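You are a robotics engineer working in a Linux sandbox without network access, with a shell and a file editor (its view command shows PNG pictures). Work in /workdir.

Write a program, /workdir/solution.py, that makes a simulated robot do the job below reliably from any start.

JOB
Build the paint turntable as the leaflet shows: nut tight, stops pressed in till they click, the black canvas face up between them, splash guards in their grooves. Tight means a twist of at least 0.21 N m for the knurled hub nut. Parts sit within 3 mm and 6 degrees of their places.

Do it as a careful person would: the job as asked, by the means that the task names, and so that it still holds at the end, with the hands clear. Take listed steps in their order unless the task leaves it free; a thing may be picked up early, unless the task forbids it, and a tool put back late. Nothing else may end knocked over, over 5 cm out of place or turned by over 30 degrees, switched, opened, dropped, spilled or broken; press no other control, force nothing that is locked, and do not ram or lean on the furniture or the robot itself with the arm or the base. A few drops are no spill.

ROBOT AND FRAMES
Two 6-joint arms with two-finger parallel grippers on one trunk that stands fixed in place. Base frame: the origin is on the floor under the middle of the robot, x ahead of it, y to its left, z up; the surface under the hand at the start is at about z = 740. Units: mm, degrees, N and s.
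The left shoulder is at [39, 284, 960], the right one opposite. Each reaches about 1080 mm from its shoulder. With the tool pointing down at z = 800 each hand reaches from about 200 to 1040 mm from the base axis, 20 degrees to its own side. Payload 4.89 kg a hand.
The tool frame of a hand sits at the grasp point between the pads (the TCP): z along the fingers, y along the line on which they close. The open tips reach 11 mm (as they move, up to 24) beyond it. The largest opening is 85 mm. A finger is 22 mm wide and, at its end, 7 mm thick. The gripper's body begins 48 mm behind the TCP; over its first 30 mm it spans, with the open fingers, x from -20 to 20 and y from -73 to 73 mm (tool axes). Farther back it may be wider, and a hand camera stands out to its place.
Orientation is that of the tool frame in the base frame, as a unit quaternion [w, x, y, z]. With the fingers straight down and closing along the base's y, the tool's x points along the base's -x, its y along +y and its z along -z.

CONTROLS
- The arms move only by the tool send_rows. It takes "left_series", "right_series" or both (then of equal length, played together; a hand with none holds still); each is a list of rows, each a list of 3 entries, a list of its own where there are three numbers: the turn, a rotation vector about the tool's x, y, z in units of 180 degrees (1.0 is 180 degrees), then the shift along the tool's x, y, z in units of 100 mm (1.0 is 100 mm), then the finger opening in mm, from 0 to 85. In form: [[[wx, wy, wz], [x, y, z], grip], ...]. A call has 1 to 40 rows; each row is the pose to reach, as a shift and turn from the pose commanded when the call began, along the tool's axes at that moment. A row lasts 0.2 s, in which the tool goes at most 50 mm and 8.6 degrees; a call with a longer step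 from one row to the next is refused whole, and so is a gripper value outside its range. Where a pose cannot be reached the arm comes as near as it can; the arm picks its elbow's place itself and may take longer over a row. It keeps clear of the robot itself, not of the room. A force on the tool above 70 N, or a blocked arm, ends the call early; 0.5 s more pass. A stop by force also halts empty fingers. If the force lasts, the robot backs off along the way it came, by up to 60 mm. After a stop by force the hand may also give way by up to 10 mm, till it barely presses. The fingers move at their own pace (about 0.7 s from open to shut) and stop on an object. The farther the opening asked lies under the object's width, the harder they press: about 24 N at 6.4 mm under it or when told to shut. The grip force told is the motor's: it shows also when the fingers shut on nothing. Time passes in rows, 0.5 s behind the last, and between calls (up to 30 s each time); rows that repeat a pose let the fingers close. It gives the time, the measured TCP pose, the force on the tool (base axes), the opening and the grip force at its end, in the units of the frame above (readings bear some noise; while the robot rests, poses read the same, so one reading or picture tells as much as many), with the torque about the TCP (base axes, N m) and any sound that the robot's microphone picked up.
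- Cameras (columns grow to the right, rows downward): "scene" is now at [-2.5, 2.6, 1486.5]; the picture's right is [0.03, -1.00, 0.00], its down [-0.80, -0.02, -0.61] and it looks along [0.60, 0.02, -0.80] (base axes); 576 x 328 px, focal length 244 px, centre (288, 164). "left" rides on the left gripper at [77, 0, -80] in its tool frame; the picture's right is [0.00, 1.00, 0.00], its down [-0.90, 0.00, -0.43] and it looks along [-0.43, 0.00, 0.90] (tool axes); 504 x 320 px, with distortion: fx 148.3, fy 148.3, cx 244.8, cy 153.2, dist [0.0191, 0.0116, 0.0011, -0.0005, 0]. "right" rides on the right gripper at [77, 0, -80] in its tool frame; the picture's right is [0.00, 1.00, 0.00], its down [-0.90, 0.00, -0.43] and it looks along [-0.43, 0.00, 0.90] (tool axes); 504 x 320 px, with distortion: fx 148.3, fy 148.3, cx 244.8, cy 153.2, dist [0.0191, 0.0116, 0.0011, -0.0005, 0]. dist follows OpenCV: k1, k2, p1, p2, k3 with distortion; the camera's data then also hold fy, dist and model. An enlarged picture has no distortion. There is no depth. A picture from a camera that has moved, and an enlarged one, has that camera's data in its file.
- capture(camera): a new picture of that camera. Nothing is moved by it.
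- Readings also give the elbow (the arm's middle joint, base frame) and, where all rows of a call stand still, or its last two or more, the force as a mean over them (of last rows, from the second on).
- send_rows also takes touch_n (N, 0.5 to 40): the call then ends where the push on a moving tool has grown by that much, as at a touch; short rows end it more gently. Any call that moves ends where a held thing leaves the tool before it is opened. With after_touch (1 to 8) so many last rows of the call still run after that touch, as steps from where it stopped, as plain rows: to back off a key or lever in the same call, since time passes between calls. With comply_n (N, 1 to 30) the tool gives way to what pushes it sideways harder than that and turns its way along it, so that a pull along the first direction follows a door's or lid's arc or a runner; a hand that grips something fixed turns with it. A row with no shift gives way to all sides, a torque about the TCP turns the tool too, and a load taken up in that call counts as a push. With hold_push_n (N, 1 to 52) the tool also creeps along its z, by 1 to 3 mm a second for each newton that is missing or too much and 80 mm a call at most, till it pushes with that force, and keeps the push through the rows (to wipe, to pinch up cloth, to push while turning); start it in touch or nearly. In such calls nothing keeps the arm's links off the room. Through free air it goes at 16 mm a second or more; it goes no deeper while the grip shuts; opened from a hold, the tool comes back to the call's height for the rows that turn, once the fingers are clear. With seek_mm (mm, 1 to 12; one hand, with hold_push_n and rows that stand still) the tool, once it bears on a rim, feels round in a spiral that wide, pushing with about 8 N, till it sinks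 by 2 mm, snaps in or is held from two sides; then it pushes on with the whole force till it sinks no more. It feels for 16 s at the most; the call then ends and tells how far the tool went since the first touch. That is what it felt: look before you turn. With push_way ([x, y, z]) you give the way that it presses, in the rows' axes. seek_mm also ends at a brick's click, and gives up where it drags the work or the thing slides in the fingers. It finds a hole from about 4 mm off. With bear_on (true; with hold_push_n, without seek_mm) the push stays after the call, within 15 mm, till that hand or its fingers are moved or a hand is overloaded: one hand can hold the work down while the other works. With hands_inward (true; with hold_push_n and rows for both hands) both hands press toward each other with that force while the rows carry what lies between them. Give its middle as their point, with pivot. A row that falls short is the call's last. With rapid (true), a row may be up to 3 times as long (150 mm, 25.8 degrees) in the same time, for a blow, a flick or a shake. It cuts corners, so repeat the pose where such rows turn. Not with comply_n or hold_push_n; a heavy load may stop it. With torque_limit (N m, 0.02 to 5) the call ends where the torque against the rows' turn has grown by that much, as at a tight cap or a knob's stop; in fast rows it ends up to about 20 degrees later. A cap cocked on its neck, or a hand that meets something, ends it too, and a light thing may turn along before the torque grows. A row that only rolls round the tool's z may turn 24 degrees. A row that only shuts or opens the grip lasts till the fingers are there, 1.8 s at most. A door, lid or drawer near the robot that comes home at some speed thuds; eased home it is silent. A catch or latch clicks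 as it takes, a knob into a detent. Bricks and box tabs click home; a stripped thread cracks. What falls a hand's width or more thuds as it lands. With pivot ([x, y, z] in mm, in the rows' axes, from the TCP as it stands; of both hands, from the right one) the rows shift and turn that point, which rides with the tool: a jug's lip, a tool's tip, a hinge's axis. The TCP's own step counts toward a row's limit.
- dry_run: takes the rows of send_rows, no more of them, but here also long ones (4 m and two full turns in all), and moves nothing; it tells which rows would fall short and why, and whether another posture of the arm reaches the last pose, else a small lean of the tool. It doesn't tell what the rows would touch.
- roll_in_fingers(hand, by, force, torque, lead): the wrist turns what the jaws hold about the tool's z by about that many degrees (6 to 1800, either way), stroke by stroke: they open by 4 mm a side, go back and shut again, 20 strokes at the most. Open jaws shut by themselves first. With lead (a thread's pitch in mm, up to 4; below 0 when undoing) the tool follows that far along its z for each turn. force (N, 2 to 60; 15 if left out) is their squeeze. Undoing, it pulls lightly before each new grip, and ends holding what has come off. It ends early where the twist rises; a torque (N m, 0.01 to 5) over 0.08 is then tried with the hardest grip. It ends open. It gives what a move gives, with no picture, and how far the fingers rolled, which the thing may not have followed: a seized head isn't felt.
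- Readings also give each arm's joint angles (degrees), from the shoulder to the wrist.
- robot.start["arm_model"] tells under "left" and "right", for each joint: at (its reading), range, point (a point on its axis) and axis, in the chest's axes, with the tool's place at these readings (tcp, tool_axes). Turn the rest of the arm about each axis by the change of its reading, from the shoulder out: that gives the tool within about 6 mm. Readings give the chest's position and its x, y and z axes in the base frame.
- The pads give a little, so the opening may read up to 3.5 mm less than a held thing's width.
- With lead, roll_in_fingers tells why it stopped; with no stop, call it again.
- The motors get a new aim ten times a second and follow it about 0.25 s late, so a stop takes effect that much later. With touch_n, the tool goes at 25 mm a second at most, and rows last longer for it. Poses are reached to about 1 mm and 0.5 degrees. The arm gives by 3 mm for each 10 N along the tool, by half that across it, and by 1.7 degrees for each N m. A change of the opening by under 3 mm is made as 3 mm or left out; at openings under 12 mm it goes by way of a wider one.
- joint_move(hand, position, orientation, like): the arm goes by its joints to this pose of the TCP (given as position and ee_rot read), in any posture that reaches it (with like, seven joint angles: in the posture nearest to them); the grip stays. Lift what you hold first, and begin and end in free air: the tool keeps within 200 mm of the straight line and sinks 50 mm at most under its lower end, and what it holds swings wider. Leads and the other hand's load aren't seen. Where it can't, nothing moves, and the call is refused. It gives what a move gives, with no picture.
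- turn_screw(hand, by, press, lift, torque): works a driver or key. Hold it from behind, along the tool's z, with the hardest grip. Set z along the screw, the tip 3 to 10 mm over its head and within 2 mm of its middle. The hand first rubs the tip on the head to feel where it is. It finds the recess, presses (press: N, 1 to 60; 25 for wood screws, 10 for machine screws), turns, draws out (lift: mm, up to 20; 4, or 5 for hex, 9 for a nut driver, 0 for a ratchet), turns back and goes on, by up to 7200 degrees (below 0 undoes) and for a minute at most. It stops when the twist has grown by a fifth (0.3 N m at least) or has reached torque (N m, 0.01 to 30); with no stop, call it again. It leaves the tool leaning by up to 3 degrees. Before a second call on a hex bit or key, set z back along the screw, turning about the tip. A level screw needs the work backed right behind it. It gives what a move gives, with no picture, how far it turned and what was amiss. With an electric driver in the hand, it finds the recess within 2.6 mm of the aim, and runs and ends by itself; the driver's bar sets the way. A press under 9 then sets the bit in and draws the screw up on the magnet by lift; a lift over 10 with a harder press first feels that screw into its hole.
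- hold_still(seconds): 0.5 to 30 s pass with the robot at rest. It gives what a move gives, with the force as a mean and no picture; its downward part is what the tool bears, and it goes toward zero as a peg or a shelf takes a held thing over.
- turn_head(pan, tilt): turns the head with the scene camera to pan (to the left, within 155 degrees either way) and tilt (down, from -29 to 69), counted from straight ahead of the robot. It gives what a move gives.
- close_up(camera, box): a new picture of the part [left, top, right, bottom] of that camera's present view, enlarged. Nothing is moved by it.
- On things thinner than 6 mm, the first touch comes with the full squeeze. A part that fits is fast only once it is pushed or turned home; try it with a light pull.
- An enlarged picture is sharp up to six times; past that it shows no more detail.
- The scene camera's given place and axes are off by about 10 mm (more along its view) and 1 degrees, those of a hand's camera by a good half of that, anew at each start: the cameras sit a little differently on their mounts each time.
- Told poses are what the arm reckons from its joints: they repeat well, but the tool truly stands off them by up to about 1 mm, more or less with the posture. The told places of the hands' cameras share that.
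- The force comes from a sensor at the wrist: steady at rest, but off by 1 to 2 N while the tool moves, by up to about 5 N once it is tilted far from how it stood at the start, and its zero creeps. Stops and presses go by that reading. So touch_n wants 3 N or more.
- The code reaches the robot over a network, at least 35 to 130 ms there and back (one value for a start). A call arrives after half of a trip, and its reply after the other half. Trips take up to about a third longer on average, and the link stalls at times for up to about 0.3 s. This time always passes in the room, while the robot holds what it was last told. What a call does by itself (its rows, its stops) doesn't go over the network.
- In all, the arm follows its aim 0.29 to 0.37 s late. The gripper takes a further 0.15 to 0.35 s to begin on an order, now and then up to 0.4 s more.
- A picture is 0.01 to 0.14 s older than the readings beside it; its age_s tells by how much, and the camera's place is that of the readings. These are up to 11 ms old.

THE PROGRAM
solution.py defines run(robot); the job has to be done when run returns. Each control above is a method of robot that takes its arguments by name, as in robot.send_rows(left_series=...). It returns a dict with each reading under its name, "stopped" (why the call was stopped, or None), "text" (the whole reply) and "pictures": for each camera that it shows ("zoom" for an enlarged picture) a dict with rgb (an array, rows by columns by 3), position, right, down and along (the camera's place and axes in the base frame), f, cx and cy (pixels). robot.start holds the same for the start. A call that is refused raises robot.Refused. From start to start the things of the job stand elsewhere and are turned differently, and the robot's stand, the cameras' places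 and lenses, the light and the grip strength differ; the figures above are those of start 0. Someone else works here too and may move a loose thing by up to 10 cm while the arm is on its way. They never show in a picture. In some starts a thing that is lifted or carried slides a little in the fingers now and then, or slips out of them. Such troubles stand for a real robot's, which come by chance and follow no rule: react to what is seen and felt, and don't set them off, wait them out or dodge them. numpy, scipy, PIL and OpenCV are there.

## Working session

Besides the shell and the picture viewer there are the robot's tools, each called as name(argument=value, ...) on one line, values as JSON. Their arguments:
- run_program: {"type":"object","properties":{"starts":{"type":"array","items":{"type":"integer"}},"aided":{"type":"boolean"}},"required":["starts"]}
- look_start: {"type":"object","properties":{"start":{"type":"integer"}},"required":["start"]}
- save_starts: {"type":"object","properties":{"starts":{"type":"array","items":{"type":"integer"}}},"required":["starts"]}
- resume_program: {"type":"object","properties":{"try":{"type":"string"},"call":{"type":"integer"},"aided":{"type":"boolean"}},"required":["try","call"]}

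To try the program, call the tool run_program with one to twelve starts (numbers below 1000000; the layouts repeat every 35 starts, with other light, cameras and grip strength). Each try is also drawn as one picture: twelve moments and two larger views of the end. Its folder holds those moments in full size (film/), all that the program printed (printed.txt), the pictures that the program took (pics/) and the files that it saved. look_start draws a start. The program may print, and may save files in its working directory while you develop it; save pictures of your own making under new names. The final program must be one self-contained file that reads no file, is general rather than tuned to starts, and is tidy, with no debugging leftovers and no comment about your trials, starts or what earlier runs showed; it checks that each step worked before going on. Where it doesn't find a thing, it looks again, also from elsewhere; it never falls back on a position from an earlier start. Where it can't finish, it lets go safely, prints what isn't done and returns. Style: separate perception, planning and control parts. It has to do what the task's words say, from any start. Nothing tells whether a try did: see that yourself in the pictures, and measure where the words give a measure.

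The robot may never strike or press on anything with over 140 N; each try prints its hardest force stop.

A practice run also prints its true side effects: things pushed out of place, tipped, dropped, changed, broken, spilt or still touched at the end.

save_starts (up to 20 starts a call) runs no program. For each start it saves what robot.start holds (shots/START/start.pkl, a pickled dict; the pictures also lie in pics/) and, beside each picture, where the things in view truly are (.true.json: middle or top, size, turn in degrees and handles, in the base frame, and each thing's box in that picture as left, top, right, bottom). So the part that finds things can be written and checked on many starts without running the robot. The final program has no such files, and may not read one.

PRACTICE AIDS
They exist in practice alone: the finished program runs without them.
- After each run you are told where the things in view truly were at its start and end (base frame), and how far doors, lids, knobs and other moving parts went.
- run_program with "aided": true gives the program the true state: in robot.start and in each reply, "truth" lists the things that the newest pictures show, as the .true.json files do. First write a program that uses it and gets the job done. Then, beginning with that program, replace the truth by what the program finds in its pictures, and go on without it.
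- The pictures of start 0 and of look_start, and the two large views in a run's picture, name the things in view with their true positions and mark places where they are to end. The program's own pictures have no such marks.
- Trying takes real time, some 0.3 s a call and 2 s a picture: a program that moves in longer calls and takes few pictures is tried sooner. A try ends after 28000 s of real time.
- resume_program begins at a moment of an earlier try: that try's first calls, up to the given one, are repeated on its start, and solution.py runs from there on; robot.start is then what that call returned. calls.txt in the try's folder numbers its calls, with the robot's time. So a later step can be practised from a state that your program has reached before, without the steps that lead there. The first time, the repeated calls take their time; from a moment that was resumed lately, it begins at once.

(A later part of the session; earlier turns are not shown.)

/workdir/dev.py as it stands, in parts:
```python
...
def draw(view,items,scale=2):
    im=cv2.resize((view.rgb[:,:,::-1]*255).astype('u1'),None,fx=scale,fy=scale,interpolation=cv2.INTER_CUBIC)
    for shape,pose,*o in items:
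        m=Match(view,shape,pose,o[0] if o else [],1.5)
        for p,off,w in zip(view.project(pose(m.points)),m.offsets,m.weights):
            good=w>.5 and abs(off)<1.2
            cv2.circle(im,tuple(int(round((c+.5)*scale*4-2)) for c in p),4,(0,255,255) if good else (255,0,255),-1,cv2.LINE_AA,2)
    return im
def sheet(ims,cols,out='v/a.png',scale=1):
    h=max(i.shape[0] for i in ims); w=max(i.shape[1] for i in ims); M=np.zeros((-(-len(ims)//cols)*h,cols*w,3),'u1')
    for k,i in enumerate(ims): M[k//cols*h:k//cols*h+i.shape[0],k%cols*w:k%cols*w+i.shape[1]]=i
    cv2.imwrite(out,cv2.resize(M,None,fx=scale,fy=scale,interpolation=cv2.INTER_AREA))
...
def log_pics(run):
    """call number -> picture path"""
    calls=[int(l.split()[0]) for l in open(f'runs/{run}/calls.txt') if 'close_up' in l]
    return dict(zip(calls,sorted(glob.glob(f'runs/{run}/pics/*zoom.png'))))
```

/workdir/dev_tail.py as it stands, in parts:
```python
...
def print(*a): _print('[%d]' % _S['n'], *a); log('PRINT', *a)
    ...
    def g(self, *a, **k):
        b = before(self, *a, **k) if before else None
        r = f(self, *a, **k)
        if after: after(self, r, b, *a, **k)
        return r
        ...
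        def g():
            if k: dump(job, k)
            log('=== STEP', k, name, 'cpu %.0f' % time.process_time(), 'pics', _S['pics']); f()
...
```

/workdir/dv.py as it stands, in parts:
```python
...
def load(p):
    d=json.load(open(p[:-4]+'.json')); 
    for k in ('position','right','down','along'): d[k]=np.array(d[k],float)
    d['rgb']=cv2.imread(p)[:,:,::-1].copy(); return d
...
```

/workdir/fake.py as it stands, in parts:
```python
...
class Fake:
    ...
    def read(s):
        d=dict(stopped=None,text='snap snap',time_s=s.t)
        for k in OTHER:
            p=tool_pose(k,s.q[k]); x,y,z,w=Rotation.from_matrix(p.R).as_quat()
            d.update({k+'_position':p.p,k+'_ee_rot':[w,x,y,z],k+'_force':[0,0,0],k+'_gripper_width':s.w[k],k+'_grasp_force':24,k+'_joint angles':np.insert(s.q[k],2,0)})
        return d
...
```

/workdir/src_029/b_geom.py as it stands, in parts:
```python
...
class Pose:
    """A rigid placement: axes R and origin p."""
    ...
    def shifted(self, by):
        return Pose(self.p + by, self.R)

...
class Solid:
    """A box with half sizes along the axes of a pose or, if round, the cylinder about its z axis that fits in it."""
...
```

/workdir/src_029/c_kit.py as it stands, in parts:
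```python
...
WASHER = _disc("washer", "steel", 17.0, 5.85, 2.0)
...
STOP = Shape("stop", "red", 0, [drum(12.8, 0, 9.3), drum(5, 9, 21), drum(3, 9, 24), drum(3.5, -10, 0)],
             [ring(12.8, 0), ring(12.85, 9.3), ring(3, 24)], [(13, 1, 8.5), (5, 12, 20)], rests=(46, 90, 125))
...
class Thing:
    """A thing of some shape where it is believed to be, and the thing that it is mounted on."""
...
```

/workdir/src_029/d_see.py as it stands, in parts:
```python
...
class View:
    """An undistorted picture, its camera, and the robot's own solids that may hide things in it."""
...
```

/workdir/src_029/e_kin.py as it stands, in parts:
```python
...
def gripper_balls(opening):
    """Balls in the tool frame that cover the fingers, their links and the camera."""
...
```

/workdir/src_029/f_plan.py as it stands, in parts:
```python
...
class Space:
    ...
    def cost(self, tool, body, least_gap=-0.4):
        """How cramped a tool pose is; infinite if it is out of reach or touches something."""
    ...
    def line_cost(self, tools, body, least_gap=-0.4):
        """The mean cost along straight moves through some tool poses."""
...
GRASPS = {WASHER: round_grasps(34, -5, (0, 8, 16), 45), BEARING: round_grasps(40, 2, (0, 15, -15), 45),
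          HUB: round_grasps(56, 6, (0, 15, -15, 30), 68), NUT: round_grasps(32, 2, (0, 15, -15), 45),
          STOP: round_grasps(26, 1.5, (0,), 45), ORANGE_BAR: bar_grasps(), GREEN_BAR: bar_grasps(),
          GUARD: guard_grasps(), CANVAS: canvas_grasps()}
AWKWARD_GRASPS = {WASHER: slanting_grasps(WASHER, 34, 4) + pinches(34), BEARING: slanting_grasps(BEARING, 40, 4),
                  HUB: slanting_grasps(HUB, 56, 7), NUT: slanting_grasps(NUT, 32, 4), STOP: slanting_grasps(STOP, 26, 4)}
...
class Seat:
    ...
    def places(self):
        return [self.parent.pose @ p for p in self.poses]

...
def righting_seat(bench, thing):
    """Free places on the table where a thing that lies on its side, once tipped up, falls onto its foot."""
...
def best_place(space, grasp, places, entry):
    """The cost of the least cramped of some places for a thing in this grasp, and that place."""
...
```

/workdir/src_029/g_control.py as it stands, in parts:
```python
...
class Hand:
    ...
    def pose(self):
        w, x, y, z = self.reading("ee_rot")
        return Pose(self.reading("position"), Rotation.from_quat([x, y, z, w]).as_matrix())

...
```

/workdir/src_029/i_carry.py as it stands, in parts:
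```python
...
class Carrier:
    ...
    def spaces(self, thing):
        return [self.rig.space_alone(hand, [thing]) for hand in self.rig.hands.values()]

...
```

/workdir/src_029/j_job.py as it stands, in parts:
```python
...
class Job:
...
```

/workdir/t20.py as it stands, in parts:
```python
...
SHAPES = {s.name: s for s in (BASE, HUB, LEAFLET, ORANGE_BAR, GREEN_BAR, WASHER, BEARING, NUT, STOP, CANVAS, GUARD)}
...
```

```bash
cd /workdir; grep " cal " runs/029*/log.txt | cut -c1-170; for r in 028_start0 028_start1 028_start10 028_start12 027_start10 027_start12 027_start2 027_start8; do echo == $r; awk '/STEP 13|plan splash/{f=1} f' runs/$r/log.txt | grep -E "sight . base|load . splash|lower" | sed -e 's/.*sight \(.\) base.*| err \(.*\) truetilt.*/B\1 \2/; s/.*load \(.\) splash.*| err \(.*\) truetilt\(.*\)/ G \2 t\3/; s/.*lower \(.*\)/ L \1@/' | tr -d '\n' | tr '@' '\n' | sed 's/  */ /g' | head -12; done; sed -n '286,298p' runs/029_start40/calls.txt | cut -c1-200;  grep -E "^\[(28[6-9]|29[0-8]) " runs/029_start40/log.txt | cut -c1-130
```

```text
runs/029_start37/log.txt:[17 39s] cal left [-0.96 -1.81  8.83] [ 0.57 -0.06 -0.18]  | err [-0.1  0.5  0.5] yaw 0.0 truetilt 0
runs/029_start37/log.txt:[30 77s] cal right [4.94 5.75 0.9 ] [-0.05  0.16  0.  ]  | err [-1.3  0.1  0.5] yaw -0.0 truetilt 0
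runs/029_start40/log.txt:[17 39s] cal left [ -4.92   1.58 -19.76] [ 0.47 -0.36  0.42]  | err [-0.6 -1.   0.5] yaw -0.2 truetilt 0
runs/029_start40/log.txt:[32 78s] cal right [ 2.2  -8.92  5.89] [-0.25 -0.39  0.08]  | err [ 1.4 -0.1  0.5] yaw -0.2 truetilt 0
runs/029_start44/log.txt:[17 38s] cal left [-0.88  1.76 17.  ] [-0.19  0.38  0.53]  | err [ 0.4 -0.5  0.5] yaw -0.0 truetilt 0
runs/029_start44/log.txt:[30 76s] cal right [-5.49  1.05  7.55] [ 0.37 -0.43  0.89]  | err [1.3 0.5 0.5] yaw -0.1 truetilt 0
== 028_start0
Bl [ 0.2 -1.8 0.5] yaw 0.2 G [0.2 0.5 0.7] yaw 0.4 t 0 L False off [-0.06 1.03 13.93]
Bl [ 0.2 -1.3 0.5] yaw 0.2 G [0.2 1.5 0.6] yaw -0.1 t 1 L False off [ 0.36 0.98 67.56]
Bl [ 0.2 -1.3 0.5] yaw 0.1 G [-0.2 -0.7 0.7] yaw 0.2 t 0 L False off [-0.16 0.05 21.99]
Bl [ 0.3 -1.5 0.5] yaw 0.2 G [-0.1 1.4 0.2] yaw -0.2 t 0 L False off [ 0.15 -0.12 68.83]
Bl [ 0.4 -1.3 0.5] yaw 0.2 G [ 0.6 0.5 -0. ] yaw -0.2 t 2 L False off [ 0.1 0.45 68.58]
Bl [ 0.1 -1.6 0.5] yaw 0.1 G [0.1 0.3 0.9] yaw 0.4 t 0 L False off [-0.26 0.33 3.23]
Bl [ 0.3 -1.6 0.5] yaw 0.2 G [ 0.8 -0.6 0.7] yaw 0.0 t 0 L False off [-0.68 -0.08 68.62]
Bl [ 0.3 -1.7 0.5] yaw 0.2 G [-0.1 0.6 0.4] yaw -0.0 t 2 L False off [-0.42 0.9 67.48]
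Bl [ 0.3 -1.5 0.5] yaw 0.2 G [0.7 0.9 0.6] yaw 0.1 t 0 L False off [ 0.43 0.67 67.59]
== 028_start1
Br [ 0.1 -0.3 0.5] yaw 0.2 G [ 0.3 1.5 -0.1] yaw 0.1 t 0 L True off [-0.09 0.39 0.77]
Bl [0.2 0.3 0.5] yaw 0.3 G [0.5 0.4 1.8] yaw 0.2 t 0 L True off [ 0.11 -0.3 2.01]
Bl [0. 0.3 0.5] yaw 0.3 G [-0.4 -0.2 1.1] yaw 0.3 t 1 L True off [ 0.17 -0.45 1.32]
Br [0.3 0.4 0.5] yaw 0.2 G [ 1.4 -0.9 0.8] yaw 0.5 t 0 L True off [ 0.09 -0.49 0.79]
== 028_start10
Br [0.1 0.7 0.5] yaw 0.0 G [-0. 0.6 1.5] yaw 0.3 t 0 L True off [ 0.02 -0.33 1.66]
Bl [0.9 0.3 0.5] yaw 0.1 G [0.5 1. 1.4] yaw 0.0 t 0 L True off [-0.03 0.23 1.64]
Bl [0.7 0.1 0.5] yaw 0.0 G [0.5 1.2 0.9] yaw 0.5 t 0 L True off [0.36 0.43 0.67]
Br [-0.1 1.2 0.5] yaw 0.0 G [0.2 0.7 1.6] yaw 0.0 t 0 L True off [-0.15 -0.06 1.23]
== 028_start12
Bl [1.8 0.3 0.5] yaw -0.1 G [ 1. -1.2 0.3] yaw -0.3 t 2 L False off [ 0.12 -0.92 66.85]
Bl [ 1.2 -0. 0.5] yaw -0.0 G [ 0.9 -1.3 -0.1] yaw -0.3 t 1 L False off [ 0.26 -0.88 66.67]
Bl [ 1.5 -0.2 0.5] yaw -0.1 G [ 1.3 -1.6 -0.8] yaw -0.2 t 1 L False off [-0.29 -0.06 66.92]
Bl [1.7 0. 0.5] yaw -0.0 G [ 0.9 -2.2 -0.4] yaw 0.2 t 1 L False off [-0.24 -0.45 66.96]
Bl [ 1.4 -0.3 0.5] yaw -0.1 G [ 1.2 -2.1 -1. ] yaw 0.2 t 1 L True off [-0.01 0.09 -0.74]
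Bl [ 0.7 -0.4 0.5] yaw -0.0 G [2.2 0. 0.6] yaw 0.0 t 3 L False off [0.49 0.6 3.47]
Bl [ 1. -0.3 0.5] yaw -0.0 G [ 2. 0.5 -0.8] yaw -0.1 t 1 L False off [ 0.73 0.58 65.23]
Bl [ 1.6 -0.4 0.5] yaw -0.0 G [ 1.7 0.9 -0.5] yaw -0.1 t 1 L True off [-0.46 0.03 -0.08]
Bl [0.6 0.1 0.5] yaw -0.0 G [ 0.9 -2.4 0.7] yaw -0.0 t 1 L False off [ 0.43 -0.73 67.84]
Bl [ 1.1 -0.7 0.5] yaw 0.0 G [ 1. -2.2 0.1] yaw 0.1 t 0 L False off [-0.16 -0.69 23.53]
Bl [ 1.3 -1. 0.5] yaw -0.0 G [ 0.7 -2.4 -0.7] yaw -0.0 t 1 L False off [-0.42 -0.2 67.04]
Bl [ 1.2 -0.7 0.5] yaw -0.0 G [ 0.7 -2.5 -0.2] yaw -0.0 t 1 L False off [ 0.15 -0.84 65.88]
== 027_start10
Br [0.3 1.1 0.5] yaw -0.0 G [ 0.6 -8. 4.8] yaw 0.2 t 0 L False off [-0.83 -0.38 47.99]
Br [0.1 1.1 0.5] yaw 0.0 G [-0.1 -6.5 4.5] yaw 0.1 t 13 L False off [ 0.21 -0.65 65.91]
Br [0.2 1.3 0.5] yaw 0.0 G [ 0.4 -10.5 4.1] yaw 0.1 t 5 L False off [ 0.02 0.19 71.1 ]
Br [0.3 1.2 0.5] yaw 0.0 G [ 0.6 -9.9 10.3] yaw 0.2 t 2 L False off [-0.79 0.55 39.4 ]
Br [0.2 1.1 0.5] yaw -0.0 G [ 0.4 -30.8 -2.6] yaw 0.0 t 21 L False off [-0.27 -0.47 57.72]
Br [0.5 1.6 0.5] yaw 0.0 G [ 0.6 -31.2 2.7] yaw -0.0 t 10 L False off [ 0.79 0.12 59.04]
Br [0.4 1.5 0.5] yaw -0.0 G [ 0.8 -46.8 1.7] yaw 0.2 t 10 G [-29.4 0.9 1.6] yaw 0.5 t 6 L False off [ 0.59 -0.08 5.51]
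 G [-3.3 0.6 -1.8] yaw 0.4 t 1 L True off [0.8 0.29 1.66]
== 027_start12
== 027_start2
Bl [1.8 0.4 0.5] yaw 0.0 G [ 1.1 1. -0. ] yaw 0.0 t 0 L False off [-0.23 -0.21 3.81]
Bl [1.5 0.4 0.5] yaw 0.1 G [ 0.9 0.2 -0.6] yaw 0.1 t 1 L False off [-0.18 1.26 61.54]
Bl [1.7 0.4 0.5] yaw 0.1 G [ 1.2 0.5 -0.5] yaw 0.1 t 3 L False off [ 0.07 0.43 62.12]
Bl [1.5 0.5 0.5] yaw 0.1 G [1.5 0.5 0.3] yaw 0.1 t 3 L False off [ 0.73 -0.1 62.67]
Bl [1.3 0.3 0.5] yaw 0.1 G [ 1.1 1.4 -0.8] yaw 0.1 t 3 L False off [ 0.43 0.35 62.26]
Bl [1.7 0.4 0.5] yaw 0.1 G [ 1.1 0.9 -0.9] yaw 0.1 t 4 L False off [ 0.22 -0.27 52.25]
Bl [1.6 0.7 0.5] yaw 0.1 G [ 1.8 2.9 -2.6] yaw -0.1 t 8 L False off [ 0.38 -0.63 46.47]
Bl [1.5 0.5 0.5] yaw 0.1 G [ 1.7 1.5 -2.8] yaw 0.3 t 10 L False off [-0.12 -0.03 49.63]
Bl [1.6 0.2 0.5] yaw 0.1 G [ 1.3 0.5 -2.9] yaw 0.5 t 8 L False off [ 0.08 -0.04 44.19]
 G [ 2.9 1.2 -2.9] yaw 0.2 t 11 L False off [-0.33 0.7 3.22]
 G [ 2.3 0.9 -2.6] yaw -0.2 t 6 L False off [0.42 0.11 3.51]
 G [ 2.5 0.3 -2.8] yaw -0.0 t 6 L False off [-0.44 0.18 3.25]
== 027_start8
Bl [ 0.1 -0.4 0.5] yaw -0.0 G [ 0.4 -1.2 -0. ] yaw -0.2 t 0 L True off [0.53 0.1 1.41]
Bl [ 0.2 -0.3 0.5] yaw -0.0 G [ 0.3 -0.4 -0.7] yaw 0.2 t 0 L True off [ 0.26 -0.22 0.48]
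Bl [ 0. -0.3 0.5] yaw -0.0 G [ 0.7 -0.6 0.1] yaw -0.0 t 0 L False off [ 0.08 -0.17 62.45]
Bl [-0.1 -0.3 0.5] yaw -0.0 G [ 0.3 0.2 -1.6] yaw -0.1 t 4 L False off [-0.67 -0.3 33.26]
Bl [-0. -0.3 0.5] yaw -0.0 G [ 0.1 -1.8 0.5] yaw 0.1 t 17 L False off [ 0.15 3.41 50.16]
Bl [ 0. -0.3 0.5] yaw -0.1 G [ 0.8 -1.3 -1.6] yaw 0.0 t 7 L False off [-0.39 -0.89 42.52]
Bl [ 0.1 -0.4 0.5] yaw -0.1 G [ 0.6 5. -5. ] yaw -0.1 t 13 L False off [ 0.3 0.53 33.48]
Bl [-0.3 -0.1 0.5] yaw -0.1 G [ 0.6 -2.9 -1.3] yaw 0.1 t 16 L False off [-0.19 1.57 67.73]
Bl [-0.3 -0.4 0.5] yaw 0.4 G [ 0.6 -1.4 -4.8] yaw -0.7 t 9 L False off [ 0.06 -0.64 60.93]
Bl [-0.1 -0.2 0.5] yaw 0.4 G [-0.1 -2.8 -5.7] yaw 0.1 t 8 L False off [-0.11 -0.3 22.81]
Bl [-0.4 -0.4 0.5] yaw 0.4 G [ 0.7 -5.4 -3.6] yaw -0.1 t 18 L False off [ 0.68 -0.65 43.55]
 G [ 5.5 0.1 -0.4] yaw 0.3 t 10 L False off [-0.1 0.37 3.92]
286 660.8 s send_rows
287 661.8 s send_rows
288 662.8 s send_rows
289 664.3 s send_rows
290 666.0 s send_rows
291 667.4 s send_rows
292 668.8 s send_rows
293 670.1 s send_rows
294 671.3 s send_rows
295 672.7 s send_rows
296 675.2 s send_rows
297 676.4 s send_rows
298 677.8 s send_rows
[289 664s]    send_rows [('r', [829.6, -126.7, 921.9], [0.6, -0.9, -0.8], 4.7)] stopped in row 5 (right hand): the force on the to
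[290 666s]    send_rows [('r', [829.1, -127.5, 919.6], [0.5, -0.9, -0.7], 4.7)] stopped in row 6 (right hand): the force on the to
[291 667s]    send_rows [('r', [829.1, -127.5, 918.2], [1.2, -1.0, -1.6], 4.7)] stopped in row 4 (right hand): the force on the to
[292 669s]    send_rows [('r', [829.0, -127.2, 916.8], [-0.3, -0.7, -1.5], 4.7)] stopped in row 4 (right hand): the force on the t
[293 670s]    send_rows [('r', [829.3, -127.2, 913.6], [-0.1, -0.8, -1.1], 4.7)] stopped in row 4 (right hand): the force on the t
[294 671s]    send_rows [('r', [829.3, -127.3, 911.4], [-0.7, -0.2, -0.8], 4.7)] stopped in row 3 (right hand): the force on the t
[295 673s]    send_rows [('r', [829.4, -127.3, 908.1], [0.1, -0.8, -1.9], 4.7)] stopped in row 4 (right hand): the force on the to
[296 675s]    send_rows [('r', [829.7, -126.7, 883.3], [1.2, 0.8, -0.8], 4.7)] stopped in row 9 (right hand): the force on the too
[297 676s]    send_rows [('r', [829.6, -126.0, 881.5], [0.3, 2.3, -0.6], 4.7)] stopped in row 3 (right hand): the force on the too
[298 678s]    send_rows [('r', [829.7, -125.9, 881.0], [0.6, 1.5, 0.6], 4.7)] stopped in row 4 (right hand): the force on the tool
[298 678s] lower False off [ 0.4   1.5  28.55]
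```

```bash
cd /workdir; cat > t30.py <<'EOF'
exec(open('dev.py').read())
P=log_pics('029_start40')
ims=[cv2.imread(P[k]) for k in (281,285,292 if 292 in P else 305,392)]
print([i.shape for i in ims]); sheet(ims,2)
EOF
python3 t30.py; sed -n '278,286p' runs/029_start40/calls.txt; ls runs/029_start40; head -c 1500 runs/029_start40/printed.txt
```

```text
278 634.3 s send_rows
279 637.8 s send_rows
280 642.8 s send_rows
281 642.9 s close_up
282 644.5 s send_rows
283 652.2 s send_rows
284 652.3 s close_up
285 659.8 s send_rows
286 660.8 s send_rows
calls.txt
cases.pkl
film
film.png
log.txt
pics
printed.txt
solution.py
state_01.json
state_02.json
state_03.json
state_04.json
state_05.json
state_06.json
state_07.json
state_09.json
state_13.json
[56] washer: dropped
[85] thrust bearing: dropped
[112] hub: dropped
[135] orange cross arm: dropped
[179] washer: dropped
[205] hub nut: dropped
[231] stop: dropped
[255] stop: dropped
[271] FAILED put in the stops Cramped('no hand can get at the stop')
[347] Again: put in the splash guards, as the right hand does not get to [ 831. -115.  913.].Traceback (most recent call last):
  File "/workdir/t30.py", line 3, in <module>
    ims=[cv2.imread(P[k]) for k in (281,285,292 if 292 in P else 305,392)]
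                    ~^^^
KeyError: 285
```

```bash
cd /workdir; cat > t30.py <<'EOF'
exec(open('dev.py').read())
P=log_pics('029_start40'); print([k for k in P if k>270])
ims=[cv2.imread(P[k]) for k in (281,284,304,392)]
print([i.shape for i in ims]); sheet(ims,2)
EOF
python3 t30.py
```

```text
[271, 275, 281, 284, 301, 304, 314, 317, 329, 332, 342, 350, 356, 359, 368, 371, 381, 384, 392, 396, 402, 406, 415, 417, 423, 426, 434, 437, 443, 446, 457]
[(319, 504, 3), (319, 504, 3), (319, 504, 3), (319, 504, 3)]
```

View /workdir/v/a.png

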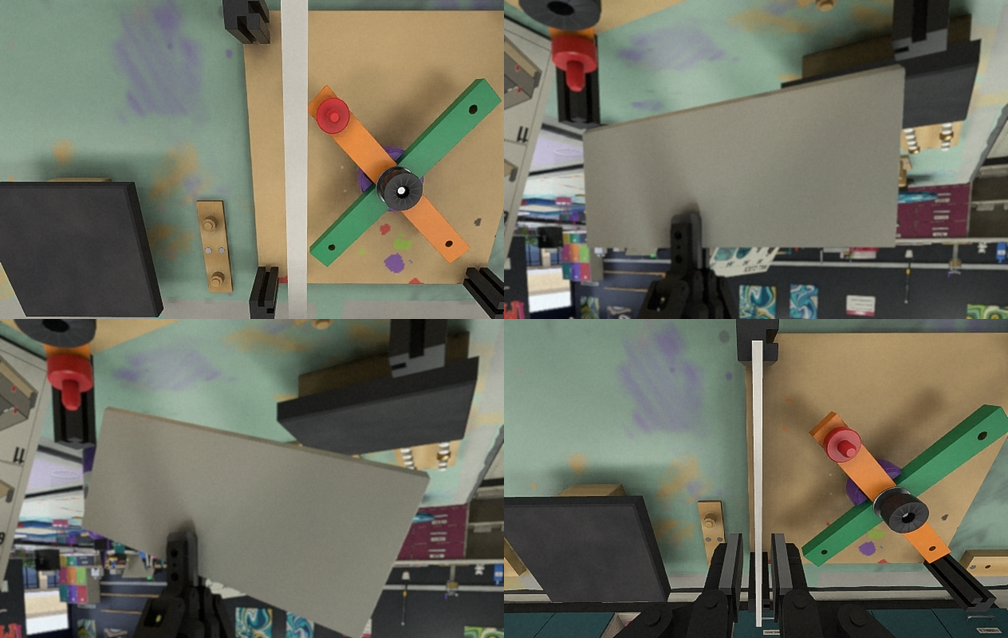

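```bash
cd /workdir; cat > t31.py <<'EOF'
src=open('t20.py').read().rsplit('\nif __name__',1)[0]; exec(src)
import pickle
def un(o):
    if isinstance(o,tuple) and o and isinstance(o[0],str):
        if o[0]=='Pose': return Pose(o[1],o[2])
        if o[0]=='Solid': return Solid(Pose(o[1],o[2]),o[3],o[4])
        if o[0]=='Shape': return SHAPES[o[1]]
    if isinstance(o,(list,tuple)): return [un(x) for x in o]
    return o
def cases(run):
    f=open(f'runs/{run}/cases.pkl','rb'); out=[]
    while True:
        try: out.append(pickle.load(f))
        except EOFError: return out
def rest_case(run,n):
    c=[c for c in cases(run) if c['kind']=='rest' and c['n']==n][0]
    R=Fake(); j=Job(R); R.job=j; b=j.bench
    th=[Thing(SHAPES[a],un(p)) for a,p,_ in c['things']]; thing=[t for t,x in zip(th,c['things']) if x[2]][0]
    b.base,b.leaflet,b.things=th[0],th[1],th[2:]; b.holders=un(c['holders']); b.spots=c['spots']
    v=View(pic(log_pics(run)[n]),brightness=c['brightness']); v.camera=un(c['camera']); v.blockers=un(c['blockers'])
    return j,thing,v,c
if __name__=='__main__':
    j,thing,v,c=rest_case('029_start40',259); thing.pose=un(c['result'])[0]
    print(thing.pose.p,thing.pose.R[:,2],j.bench.spots)
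    seat=righting_seat(j.bench,thing); print(len(seat.poses))
    for sp in j.carrier.spaces(thing):
        G=GRASPS[STOP]+AWKWARD_GRASPS[STOP]
        ok=[g for g in G if sp.cost(thing.pose@g.tool,gripper_balls(g.wide))<math.inf]
        ok2=[g for g in ok if sp.line_cost([thing.pose@g.tool,(thing.pose@g.tool).shifted(thing.pose.R@g.back)],gripper_balls(g.wide))<math.inf]
        ok3=[g for g in ok2 if best_place(sp,g,seat.places(),6)[0]<math.inf]
        print(sp.side,len(ok),len(ok2),len(ok3),[(thing.pose@g.tool).R[:,2] for g in ok2][:6])
    ims=[draw(v,[(STOP,thing.pose)],1)]
    for run,n in (('029_start37',51),('029_start44',63),('029_start44',61)):
        j,thing,v,c=rest_case(run,n); ims.append(draw(v,[(WASHER,un(c['result'])[0])],1))
    sheet(ims,2)
EOF
python3 t31.py
```

```text
[474.87 -91.88 756.93] [ 0.04 -0.79 -0.61] [array([284.71, -65.49, 740.  ]), array([401.73, -51.23, 740.  ]), array([512.14, -73.61, 740.  ]), array([1027.1 , -167.44,  740.  ]), array([987.97,  75.98, 740.  ])]
60
left 0 0 0 []
right 0 0 0 []
```

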